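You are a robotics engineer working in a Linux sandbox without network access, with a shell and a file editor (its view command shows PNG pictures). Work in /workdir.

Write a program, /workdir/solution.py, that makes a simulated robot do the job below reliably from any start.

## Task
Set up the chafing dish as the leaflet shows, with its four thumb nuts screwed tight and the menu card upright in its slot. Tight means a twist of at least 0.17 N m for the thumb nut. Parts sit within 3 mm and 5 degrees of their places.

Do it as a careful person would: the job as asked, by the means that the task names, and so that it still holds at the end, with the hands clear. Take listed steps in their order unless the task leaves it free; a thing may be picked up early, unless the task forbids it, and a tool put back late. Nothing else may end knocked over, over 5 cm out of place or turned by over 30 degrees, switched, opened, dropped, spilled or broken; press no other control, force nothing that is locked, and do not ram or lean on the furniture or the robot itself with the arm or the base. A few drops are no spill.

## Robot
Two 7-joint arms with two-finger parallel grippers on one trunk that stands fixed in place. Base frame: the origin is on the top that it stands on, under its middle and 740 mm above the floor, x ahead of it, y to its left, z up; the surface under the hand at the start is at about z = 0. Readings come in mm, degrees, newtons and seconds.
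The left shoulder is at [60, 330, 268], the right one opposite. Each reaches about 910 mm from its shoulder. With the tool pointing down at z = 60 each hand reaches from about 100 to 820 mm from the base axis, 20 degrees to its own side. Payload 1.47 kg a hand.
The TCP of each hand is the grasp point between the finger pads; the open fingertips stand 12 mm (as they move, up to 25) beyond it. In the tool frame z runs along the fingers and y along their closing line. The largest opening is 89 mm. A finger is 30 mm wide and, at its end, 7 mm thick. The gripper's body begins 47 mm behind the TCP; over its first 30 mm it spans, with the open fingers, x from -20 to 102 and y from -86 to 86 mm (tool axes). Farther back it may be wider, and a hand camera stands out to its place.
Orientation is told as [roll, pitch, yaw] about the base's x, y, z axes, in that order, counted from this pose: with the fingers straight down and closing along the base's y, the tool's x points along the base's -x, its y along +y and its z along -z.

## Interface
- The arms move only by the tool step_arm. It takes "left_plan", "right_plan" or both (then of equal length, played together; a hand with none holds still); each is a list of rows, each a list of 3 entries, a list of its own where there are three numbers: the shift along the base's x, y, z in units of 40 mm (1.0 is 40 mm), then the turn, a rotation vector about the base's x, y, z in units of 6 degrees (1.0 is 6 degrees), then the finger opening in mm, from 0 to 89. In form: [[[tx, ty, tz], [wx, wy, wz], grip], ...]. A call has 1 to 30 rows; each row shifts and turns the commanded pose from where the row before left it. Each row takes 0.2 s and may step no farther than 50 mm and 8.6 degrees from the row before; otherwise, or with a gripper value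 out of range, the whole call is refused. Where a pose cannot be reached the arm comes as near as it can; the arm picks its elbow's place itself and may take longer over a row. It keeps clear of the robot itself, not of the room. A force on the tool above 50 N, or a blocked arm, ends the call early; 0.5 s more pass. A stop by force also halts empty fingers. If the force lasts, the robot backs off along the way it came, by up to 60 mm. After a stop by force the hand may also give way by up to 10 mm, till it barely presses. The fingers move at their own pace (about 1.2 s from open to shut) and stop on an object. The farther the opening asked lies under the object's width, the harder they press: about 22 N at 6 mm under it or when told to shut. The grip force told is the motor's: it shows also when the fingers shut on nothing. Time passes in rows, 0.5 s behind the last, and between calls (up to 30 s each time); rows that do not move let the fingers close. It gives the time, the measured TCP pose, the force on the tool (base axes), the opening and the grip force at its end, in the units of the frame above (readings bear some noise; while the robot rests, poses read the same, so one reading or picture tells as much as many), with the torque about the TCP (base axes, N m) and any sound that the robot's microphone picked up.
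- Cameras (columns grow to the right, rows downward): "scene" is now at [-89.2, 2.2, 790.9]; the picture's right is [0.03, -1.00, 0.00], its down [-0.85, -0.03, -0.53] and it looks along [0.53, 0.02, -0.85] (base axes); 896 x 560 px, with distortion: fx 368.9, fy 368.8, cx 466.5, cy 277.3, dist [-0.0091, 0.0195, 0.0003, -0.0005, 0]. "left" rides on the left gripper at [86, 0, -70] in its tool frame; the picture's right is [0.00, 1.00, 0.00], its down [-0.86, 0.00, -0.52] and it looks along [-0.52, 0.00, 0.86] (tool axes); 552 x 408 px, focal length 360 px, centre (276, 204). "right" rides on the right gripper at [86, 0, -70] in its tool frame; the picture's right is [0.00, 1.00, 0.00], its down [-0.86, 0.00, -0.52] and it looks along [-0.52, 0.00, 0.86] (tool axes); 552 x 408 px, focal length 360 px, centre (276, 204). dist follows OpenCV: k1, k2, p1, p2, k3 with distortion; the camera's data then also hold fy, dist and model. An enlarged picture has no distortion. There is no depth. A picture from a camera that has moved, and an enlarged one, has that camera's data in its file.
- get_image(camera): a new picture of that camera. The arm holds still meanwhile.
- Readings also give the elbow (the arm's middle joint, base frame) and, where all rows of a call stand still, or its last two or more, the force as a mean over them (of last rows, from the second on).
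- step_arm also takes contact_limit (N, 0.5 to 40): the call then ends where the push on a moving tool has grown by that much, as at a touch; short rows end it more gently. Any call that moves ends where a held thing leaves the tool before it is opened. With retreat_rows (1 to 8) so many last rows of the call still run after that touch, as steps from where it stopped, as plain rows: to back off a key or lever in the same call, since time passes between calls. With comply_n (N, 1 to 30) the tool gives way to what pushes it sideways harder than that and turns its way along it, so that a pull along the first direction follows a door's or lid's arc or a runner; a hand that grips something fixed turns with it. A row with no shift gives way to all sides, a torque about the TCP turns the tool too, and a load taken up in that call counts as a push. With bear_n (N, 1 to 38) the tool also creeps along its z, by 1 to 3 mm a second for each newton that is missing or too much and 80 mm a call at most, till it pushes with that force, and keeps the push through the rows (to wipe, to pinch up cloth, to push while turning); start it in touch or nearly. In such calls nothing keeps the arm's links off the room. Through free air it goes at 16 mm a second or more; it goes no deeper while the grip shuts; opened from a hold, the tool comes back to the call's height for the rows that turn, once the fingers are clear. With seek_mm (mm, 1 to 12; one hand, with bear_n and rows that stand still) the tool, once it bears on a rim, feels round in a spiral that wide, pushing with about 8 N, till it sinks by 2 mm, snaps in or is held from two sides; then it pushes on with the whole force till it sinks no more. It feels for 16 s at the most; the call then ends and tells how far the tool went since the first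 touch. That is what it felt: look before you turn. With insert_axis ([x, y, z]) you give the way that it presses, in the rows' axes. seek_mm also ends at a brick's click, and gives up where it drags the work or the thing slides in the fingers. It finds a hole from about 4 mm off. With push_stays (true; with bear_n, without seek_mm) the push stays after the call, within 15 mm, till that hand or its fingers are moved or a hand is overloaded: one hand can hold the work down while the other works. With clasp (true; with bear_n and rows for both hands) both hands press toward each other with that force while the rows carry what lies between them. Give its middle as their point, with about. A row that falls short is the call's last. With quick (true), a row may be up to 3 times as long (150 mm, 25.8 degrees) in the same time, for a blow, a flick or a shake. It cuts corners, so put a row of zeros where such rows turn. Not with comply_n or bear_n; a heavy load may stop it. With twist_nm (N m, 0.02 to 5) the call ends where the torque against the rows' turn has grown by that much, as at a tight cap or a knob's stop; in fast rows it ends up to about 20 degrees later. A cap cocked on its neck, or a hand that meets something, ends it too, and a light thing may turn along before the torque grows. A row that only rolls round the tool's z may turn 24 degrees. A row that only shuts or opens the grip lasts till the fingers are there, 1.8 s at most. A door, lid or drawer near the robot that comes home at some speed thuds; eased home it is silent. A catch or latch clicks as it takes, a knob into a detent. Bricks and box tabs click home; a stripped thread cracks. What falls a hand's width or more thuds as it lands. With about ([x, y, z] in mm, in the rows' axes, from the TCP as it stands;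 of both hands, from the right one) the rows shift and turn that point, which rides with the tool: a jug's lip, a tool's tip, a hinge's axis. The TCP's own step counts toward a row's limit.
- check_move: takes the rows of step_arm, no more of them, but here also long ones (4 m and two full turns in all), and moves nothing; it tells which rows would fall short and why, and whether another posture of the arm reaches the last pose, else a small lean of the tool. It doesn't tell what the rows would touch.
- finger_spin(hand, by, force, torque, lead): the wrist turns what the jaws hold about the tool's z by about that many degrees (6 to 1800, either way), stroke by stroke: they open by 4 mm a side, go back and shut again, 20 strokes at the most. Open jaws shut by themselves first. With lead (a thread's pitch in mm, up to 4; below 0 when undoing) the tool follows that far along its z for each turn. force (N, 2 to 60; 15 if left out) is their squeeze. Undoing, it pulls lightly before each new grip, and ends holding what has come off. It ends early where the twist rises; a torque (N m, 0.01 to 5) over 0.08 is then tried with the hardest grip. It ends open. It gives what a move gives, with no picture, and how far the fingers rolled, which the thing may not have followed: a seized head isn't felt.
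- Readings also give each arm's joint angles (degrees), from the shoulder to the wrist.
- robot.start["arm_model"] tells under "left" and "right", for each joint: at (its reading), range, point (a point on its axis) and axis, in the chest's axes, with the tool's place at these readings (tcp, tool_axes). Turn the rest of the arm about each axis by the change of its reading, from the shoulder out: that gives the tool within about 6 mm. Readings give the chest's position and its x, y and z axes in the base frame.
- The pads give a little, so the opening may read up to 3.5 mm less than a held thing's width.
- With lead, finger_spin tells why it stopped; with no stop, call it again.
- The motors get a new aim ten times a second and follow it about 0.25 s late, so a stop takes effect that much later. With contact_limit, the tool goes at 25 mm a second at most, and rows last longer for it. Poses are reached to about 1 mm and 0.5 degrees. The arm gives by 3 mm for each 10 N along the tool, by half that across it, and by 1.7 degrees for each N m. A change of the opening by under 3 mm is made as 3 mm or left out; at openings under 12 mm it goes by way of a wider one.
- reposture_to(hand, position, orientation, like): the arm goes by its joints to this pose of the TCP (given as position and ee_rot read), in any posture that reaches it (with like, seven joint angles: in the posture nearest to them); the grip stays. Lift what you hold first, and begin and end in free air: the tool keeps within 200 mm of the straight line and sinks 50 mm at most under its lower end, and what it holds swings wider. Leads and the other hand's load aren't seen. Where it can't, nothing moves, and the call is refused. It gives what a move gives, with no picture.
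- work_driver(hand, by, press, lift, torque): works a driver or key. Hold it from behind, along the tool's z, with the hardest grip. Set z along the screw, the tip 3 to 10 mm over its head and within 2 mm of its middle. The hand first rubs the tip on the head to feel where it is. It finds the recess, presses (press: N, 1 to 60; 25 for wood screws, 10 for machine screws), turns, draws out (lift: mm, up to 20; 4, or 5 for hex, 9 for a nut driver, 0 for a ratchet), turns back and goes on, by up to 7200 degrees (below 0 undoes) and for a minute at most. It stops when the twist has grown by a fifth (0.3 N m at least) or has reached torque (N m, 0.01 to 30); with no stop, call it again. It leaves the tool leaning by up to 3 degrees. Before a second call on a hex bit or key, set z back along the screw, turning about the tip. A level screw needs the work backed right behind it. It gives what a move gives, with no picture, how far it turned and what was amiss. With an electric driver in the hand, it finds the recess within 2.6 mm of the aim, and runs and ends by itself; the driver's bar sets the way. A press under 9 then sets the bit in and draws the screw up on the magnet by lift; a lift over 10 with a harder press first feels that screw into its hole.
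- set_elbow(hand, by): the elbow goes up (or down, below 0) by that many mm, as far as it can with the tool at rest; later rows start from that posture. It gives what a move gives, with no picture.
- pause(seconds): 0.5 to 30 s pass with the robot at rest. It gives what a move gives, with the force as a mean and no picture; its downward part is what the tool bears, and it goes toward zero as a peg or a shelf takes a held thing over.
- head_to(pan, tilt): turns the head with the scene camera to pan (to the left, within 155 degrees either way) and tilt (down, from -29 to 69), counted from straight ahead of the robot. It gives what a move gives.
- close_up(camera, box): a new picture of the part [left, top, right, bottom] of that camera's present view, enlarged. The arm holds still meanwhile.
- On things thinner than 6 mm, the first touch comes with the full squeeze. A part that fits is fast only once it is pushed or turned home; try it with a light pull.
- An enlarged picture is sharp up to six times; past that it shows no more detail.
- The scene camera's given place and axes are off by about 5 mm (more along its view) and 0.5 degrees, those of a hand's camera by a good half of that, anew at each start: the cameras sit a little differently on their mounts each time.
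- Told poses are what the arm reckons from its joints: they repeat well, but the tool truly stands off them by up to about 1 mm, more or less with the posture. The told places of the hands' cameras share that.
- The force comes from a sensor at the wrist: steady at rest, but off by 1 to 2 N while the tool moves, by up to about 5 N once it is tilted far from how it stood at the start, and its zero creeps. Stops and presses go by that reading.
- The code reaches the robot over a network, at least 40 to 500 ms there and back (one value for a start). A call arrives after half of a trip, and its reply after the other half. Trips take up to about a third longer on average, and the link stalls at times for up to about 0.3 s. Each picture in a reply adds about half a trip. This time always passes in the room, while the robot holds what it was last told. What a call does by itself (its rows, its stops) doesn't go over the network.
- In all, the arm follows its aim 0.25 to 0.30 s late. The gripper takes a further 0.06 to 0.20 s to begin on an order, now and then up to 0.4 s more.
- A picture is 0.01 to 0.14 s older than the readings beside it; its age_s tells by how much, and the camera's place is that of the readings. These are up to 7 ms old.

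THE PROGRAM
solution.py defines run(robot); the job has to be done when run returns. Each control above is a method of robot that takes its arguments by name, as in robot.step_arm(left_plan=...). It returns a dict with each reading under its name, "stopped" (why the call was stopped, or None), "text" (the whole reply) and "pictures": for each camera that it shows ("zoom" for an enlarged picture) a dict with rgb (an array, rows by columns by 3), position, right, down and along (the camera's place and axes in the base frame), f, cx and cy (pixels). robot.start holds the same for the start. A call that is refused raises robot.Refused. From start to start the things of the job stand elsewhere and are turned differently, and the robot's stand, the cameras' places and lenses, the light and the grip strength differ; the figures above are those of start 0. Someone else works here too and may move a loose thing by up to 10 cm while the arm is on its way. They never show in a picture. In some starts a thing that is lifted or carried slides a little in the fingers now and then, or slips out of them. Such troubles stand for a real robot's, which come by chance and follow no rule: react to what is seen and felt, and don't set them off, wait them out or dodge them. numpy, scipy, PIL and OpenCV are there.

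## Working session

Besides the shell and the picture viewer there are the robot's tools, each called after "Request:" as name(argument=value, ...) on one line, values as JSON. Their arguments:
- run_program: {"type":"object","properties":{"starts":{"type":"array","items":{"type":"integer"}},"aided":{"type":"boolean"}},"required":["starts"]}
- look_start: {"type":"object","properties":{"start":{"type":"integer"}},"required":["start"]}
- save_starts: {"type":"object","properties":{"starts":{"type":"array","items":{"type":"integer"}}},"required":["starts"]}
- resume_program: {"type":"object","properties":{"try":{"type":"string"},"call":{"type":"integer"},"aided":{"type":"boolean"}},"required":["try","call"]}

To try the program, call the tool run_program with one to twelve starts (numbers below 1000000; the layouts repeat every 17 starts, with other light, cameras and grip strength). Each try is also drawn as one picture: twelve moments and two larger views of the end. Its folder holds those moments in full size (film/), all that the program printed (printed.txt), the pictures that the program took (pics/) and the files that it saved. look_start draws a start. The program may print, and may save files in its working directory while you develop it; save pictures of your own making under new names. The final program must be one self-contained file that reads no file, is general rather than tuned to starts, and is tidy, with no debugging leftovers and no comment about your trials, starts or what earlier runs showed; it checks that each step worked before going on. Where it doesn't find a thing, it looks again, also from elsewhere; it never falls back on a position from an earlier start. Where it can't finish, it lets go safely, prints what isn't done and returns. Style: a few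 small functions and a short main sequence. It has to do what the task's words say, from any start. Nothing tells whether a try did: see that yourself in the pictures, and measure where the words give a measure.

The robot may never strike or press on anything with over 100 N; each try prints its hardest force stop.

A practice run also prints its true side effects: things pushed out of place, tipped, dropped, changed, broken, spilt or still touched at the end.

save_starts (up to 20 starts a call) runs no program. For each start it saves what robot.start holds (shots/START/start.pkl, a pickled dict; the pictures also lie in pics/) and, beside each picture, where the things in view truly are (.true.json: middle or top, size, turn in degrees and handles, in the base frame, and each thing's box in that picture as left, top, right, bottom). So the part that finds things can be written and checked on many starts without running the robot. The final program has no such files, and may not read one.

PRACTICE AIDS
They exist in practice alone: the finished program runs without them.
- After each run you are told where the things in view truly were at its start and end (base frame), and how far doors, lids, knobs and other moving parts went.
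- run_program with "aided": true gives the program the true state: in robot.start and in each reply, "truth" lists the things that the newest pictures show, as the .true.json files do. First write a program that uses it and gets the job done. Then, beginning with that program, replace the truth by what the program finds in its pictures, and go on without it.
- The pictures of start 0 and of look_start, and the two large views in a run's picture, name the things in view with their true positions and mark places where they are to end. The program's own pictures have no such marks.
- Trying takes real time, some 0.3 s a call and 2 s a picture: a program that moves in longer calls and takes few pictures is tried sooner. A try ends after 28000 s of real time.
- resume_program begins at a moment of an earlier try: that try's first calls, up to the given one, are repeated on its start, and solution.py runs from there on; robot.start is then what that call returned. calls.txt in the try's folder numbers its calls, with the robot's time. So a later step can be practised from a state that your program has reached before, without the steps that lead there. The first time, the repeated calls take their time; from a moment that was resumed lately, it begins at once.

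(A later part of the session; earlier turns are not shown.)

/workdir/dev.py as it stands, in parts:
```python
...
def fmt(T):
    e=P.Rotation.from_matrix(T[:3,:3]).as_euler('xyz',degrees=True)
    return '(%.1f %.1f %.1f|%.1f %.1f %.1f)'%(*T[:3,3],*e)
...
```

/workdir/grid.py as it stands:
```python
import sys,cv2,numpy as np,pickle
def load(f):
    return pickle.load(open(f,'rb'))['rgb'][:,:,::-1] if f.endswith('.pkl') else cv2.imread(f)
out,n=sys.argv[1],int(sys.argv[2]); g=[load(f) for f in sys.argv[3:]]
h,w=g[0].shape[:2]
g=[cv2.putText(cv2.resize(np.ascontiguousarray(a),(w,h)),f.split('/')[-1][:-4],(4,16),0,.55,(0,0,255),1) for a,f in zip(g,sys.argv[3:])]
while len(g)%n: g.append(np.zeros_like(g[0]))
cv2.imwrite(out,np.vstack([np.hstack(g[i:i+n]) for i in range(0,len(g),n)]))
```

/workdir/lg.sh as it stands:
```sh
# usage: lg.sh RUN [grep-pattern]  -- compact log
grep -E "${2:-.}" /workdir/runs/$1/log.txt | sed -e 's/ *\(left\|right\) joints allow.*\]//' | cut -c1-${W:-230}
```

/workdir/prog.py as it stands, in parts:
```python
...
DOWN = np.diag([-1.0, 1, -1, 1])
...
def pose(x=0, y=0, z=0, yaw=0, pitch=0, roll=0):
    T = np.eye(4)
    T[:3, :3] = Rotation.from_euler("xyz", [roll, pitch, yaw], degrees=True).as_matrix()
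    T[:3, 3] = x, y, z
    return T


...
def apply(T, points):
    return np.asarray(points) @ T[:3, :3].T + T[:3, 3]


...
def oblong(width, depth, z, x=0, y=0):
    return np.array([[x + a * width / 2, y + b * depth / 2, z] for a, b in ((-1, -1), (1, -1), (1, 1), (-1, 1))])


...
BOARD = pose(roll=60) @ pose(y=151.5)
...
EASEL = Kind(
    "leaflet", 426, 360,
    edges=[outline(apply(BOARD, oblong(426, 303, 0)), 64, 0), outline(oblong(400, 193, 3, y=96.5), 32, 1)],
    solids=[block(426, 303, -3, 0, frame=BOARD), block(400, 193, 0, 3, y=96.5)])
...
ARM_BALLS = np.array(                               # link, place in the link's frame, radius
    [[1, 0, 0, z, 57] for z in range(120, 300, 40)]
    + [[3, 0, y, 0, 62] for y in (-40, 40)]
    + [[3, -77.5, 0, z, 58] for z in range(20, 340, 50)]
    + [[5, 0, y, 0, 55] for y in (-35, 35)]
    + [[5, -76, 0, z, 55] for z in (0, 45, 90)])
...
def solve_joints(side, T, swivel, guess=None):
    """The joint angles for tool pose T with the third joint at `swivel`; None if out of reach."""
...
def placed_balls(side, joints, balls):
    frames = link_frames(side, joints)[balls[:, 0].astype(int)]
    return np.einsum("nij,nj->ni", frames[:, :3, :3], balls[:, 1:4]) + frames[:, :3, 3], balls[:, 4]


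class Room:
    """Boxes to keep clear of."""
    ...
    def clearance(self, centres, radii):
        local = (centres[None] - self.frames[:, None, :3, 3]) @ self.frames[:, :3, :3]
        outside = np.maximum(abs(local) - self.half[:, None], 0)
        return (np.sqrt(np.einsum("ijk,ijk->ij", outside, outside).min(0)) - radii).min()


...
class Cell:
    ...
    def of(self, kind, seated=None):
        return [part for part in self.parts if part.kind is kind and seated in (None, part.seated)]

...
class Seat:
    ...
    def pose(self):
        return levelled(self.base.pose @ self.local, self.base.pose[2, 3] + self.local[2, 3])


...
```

Request:
run_program(starts=[0,5,3,9], aided=true)

```text
start 0: the program ran to its end; ended at 350 s after 220 calls; force stops 0; side effects: cd frame is still touched; picture: runs/013_start0/film.png
truly, at the start (base frame, mm): burner tray middle [525.0, -119.0, 17.0], turned 138.0 degrees; square leg middle [771.0, -76.0, 66.0], turned 144.0 degrees; square leg middle [731.0, -46.0, 66.0], turned 144.0 degrees; square leg middle [690.0, -17.0, 66.0], turned 144.0 degrees; square leg middle [650.0, 12.0, 66.0], turned 144.0 degrees; fuel can middle [405.0, 251.0, 21.0], turned 129.0 degrees; fuel can middle [367.0, 343.0, 21.0], turned 127.0 degrees; pan frame middle [891.0, -307.0, 6.0], turned 139.0 degrees; water pan middle [684.0, -392.0, 35.0], turned 133.0 degrees; food dish middle [288.0, 21.0, 32.0], turned -149.0 degrees; dish lid middle [384.0, 120.0, 16.0], turned -129.0 degrees; food dish middle [148.0, 149.0, 32.0], turned -139.0 degrees; dish lid middle [268.0, 235.0, 16.0], turned -139.0 degrees; menu card middle [573.0, 68.0, 33.0], turned 144.0 degrees; thumb nut middle [526.0, 179.0, 10.0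], turned 131.0 degrees; thumb nut middle [485.0, 224.0, 10.0], turned 153.0 degrees
truly, at the end (base frame, mm): burner tray middle [525.0, -119.0, 17.0], turned 138.0 degrees; square leg middle [376.0, -80.0, 73.0], turned -132.0 degrees; square leg middle [456.0, 9.0, 73.0], turned -132.0 degrees; square leg middle [580.0, -263.0, 73.0], turned 138.0 degrees; square leg middle [660.0, -174.0, 73.0], turned 138.0 degrees; fuel can middle [558.0, -164.0, 33.0], turned 102.0 degrees; fuel can middle [478.0, -90.0, 33.0], turned 145.0 degrees; pan frame middle [883.0, -316.0, 67.0], turned 136.0 degrees; water pan middle [684.0, -392.0, 35.0], turned 133.0 degrees; food dish middle [288.0, 21.0, 32.0], turned -149.0 degrees; dish lid middle [384.0, 120.0, 16.0], turned -129.0 degrees; food dish middle [148.0, 149.0, 32.0], turned -139.0 degrees; dish lid middle [268.0, 235.0, 16.0], turned -139.0 degrees; menu card middle [573.0, 68.0, 33.0], turned 144.0 degrees; thumb nut middle [526.0, 179.0, 10.0], turned 131.0 degrees; thumb nut middle [485.0, 224.0, 10.0], turned 153.0 degrees
EXC Lost('the pan frame is not where it should be')

start 5: the program ran to its end; ended at 411 s after 277 calls; force stops 0; side effects: cd frame is still touched; picture: runs/013_start5/film.png
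truly, at the start (base frame, mm): burner tray middle [543.0, 113.0, 17.0], turned 91.0 degrees; square leg middle [732.0, -47.0, 66.0], turned 91.0 degrees; square leg middle [732.0, 3.0, 66.0], turned 91.0 degrees; square leg middle [731.0, 53.0, 66.0], turned 91.0 degrees; square leg middle [730.0, 103.0, 66.0], turned 91.0 degrees; fuel can middle [751.0, 449.0, 21.0], turned 85.0 degrees; fuel can middle [759.0, 560.0, 21.0], turned 89.0 degrees; pan frame middle [674.0, -273.0, 6.0], turned 93.0 degrees; water pan middle [476.0, -209.0, 35.0], turned 90.0 degrees; food dish middle [470.0, 366.0, 32.0], turned -180.0 degrees; dish lid middle [601.0, 365.0, 16.0], turned 173.0 degrees; food dish middle [432.0, 527.0, 32.0], turned 177.0 degrees; dish lid middle [563.0, 560.0, 16.0], turned 179.0 degrees; menu card middle [729.0, 198.0, 33.0], turned 91.0 degrees; thumb nut middle [767.0, 320.0, 10.0], turned 88.0 degrees; thumb nut middle [780.0, 370.0, 10.0], turned 93.0 degrees
truly, at the end (base frame, mm): burner tray middle [543.0, 113.0, 17.0], turned 91.0 degrees; square leg middle [469.0, 249.0, 73.0], turned 1.0 degrees; square leg middle [589.0, 251.0, 73.0], turned -179.0 degrees; square leg middle [475.0, -25.0, 73.0], turned 92.0 degrees; fuel can middle [532.0, 58.0, 33.0], turned 11.0 degrees; fuel can middle [532.0, 168.0, 33.0], turned 105.0 degrees; pan frame middle [530.0, 112.0, 143.0], turned 91.0 degrees; water pan middle [476.0, -209.0, 35.0], turned 90.0 degrees; food dish middle [470.0, 366.0, 32.0], turned -180.0 degrees; dish lid middle [601.0, 365.0, 16.0], turned 173.0 degrees; food dish middle [432.0, 527.0, 32.0], turned 177.0 degrees; dish lid middle [563.0, 560.0, 16.0], turned 179.0 degrees; menu card middle [729.0, 198.0, 33.0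], turned 91.0 degrees; thumb nut middle [767.0, 320.0, 10.0], turned 88.0 degrees; thumb nut middle [780.0, 370.0, 10.0], turned 93.0 degrees; thumb nut middle [711.0, 301.0, 10.0], turned 102.0 degrees
EXC Lost('the pan frame is not where it should be')

start 3: the program ran to its end; ended at 336 s after 229 calls; force stops 0; side effects: none; picture: runs/013_start3/film.png
truly, at the start (base frame, mm): burner tray middle [524.0, -118.0, 17.0], turned 132.0 degrees; square leg middle [739.0, -83.0, 66.0], turned 141.0 degrees; square leg middle [701.0, -52.0, 66.0], turned 141.0 degrees; square leg middle [662.0, -20.0, 66.0], turned 141.0 degrees; square leg middle [623.0, 11.0, 66.0], turned 141.0 degrees; fuel can middle [443.0, 268.0, 21.0], turned 149.0 degrees; fuel can middle [330.0, 352.0, 21.0], turned 117.0 degrees; pan frame middle [858.0, -268.0, 6.0], turned 139.0 degrees; water pan middle [692.0, -432.0, 35.0], turned 134.0 degrees; food dish middle [269.0, -11.0, 32.0], turned -120.0 degrees; dish lid middle [375.0, 93.0, 16.0], turned -138.0 degrees; food dish middle [144.0, 151.0, 32.0], turned -154.0 degrees; dish lid middle [272.0, 240.0, 16.0], turned -137.0 degrees; menu card middle [549.0, 71.0, 33.0], turned 141.0 degrees; thumb nut middle [551.0, 193.0, 10.0], turned 144.0 degrees; thumb nut middle [511.0, 217.0, 10.0], turned 124.0 degrees
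truly, at the end (base frame, mm): burner tray middle [524.0, -118.0, 17.0], turned 132.0 degrees; square leg middle [380.0, -64.0, 73.0], turned -138.0 degrees; square leg middle [652.0, -187.0, 73.0], turned 132.0 degrees; square leg middle [469.0, 16.0, 73.0], turned 132.0 degrees; square leg middle [563.0, -268.0, 73.0], turned 42.0 degrees; fuel can middle [553.0, -167.0, 33.0], turned 56.0 degrees; fuel can middle [479.0, -84.0, 33.0], turned 24.0 degrees; pan frame middle [811.0, -278.0, 12.0], turned 146.0 degrees; water pan middle [692.0, -432.0, 35.0], turned 134.0 degrees; food dish middle [269.0, -11.0, 32.0], turned -120.0 degrees; dish lid middle [375.0, 93.0, 16.0], turned -138.0 degrees; food dish middle [144.0, 151.0, 32.0], turned -154.0 degrees; dish lid middle [272.0, 240.0, 16.0], turned -137.0 degrees; menu card middle [549.0, 71.0, 33.0], turned 141.0 degrees; thumb nut middle [551.0, 193.0, 10.0], turned 144.0 degrees; thumb nut middle [511.0, 217.0, 10.0], turned 124.0 degrees
EXC Trouble('the right arm was stopped: stopped (right hand): the held thing left the tool; the commanded pose is now the measured one')

start 9: the program ran to its end; ended at 56 s after 17 calls; force stops 0; side effects: none; picture: runs/013_start9/film.png
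truly, at the start (base frame, mm): burner tray middle [528.0, -102.0, 17.0], turned 128.0 degrees; square leg middle [759.0, -58.0, 66.0], turned 131.0 degrees; square leg middle [726.0, -20.0, 66.0], turned 131.0 degrees; square leg middle [694.0, 17.0, 66.0], turned 131.0 degrees; square leg middle [661.0, 55.0, 66.0], turned 131.0 degrees; fuel can middle [438.0, 278.0, 21.0], turned 126.0 degrees; fuel can middle [298.0, 343.0, 21.0], turned 174.0 degrees; pan frame middle [890.0, -272.0, 6.0], turned 138.0 degrees; water pan middle [714.0, -397.0, 35.0], turned 138.0 degrees; food dish middle [275.0, 17.0, 32.0], turned -133.0 degrees; dish lid middle [388.0, 115.0, 16.0], turned -135.0 degrees; food dish middle [95.0, 70.0, 32.0], turned -138.0 degrees; dish lid middle [225.0, 212.0, 16.0], turned -143.0 degrees; menu card middle [599.0, 127.0, 33.0], turned 131.0 degrees; thumb nut middle [527.0, 188.0, 10.0], turned 146.0 degrees; thumb nut middle [487.0, 232.0, 10.0], turned 157.0 degrees
truly, at the end (base frame, mm): burner tray middle [484.0, -147.0, 17.0], turned 135.0 degrees; square leg middle [759.0, -58.0, 66.0], turned 131.0 degrees; square leg middle [726.0, -20.0, 66.0], turned 131.0 degrees; square leg middle [694.0, 17.0, 66.0], turned 131.0 degrees; square leg middle [661.0, 55.0, 66.0], turned 131.0 degrees; fuel can middle [438.0, 278.0, 21.0], turned 126.0 degrees; fuel can middle [298.0, 343.0, 21.0], turned 174.0 degrees; pan frame middle [890.0, -272.0, 6.0], turned 138.0 degrees; water pan middle [714.0, -397.0, 35.0], turned 138.0 degrees; food dish middle [275.0, 17.0, 32.0], turned -133.0 degrees; dish lid middle [388.0, 115.0, 16.0], turned -135.0 degrees; food dish middle [95.0, 70.0, 32.0], turned -138.0 degrees; dish lid middle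 [225.0, 212.0, 16.0], turned -143.0 degrees; menu card middle [599.0, 127.0, 33.0], turned 131.0 degrees; thumb nut middle [527.0, 188.0, 10.0], turned 146.0 degrees; thumb nut middle [487.0, 232.0, 10.0], turned 157.0 degrees
EXC Trouble('the tray is not where it was seen')
```

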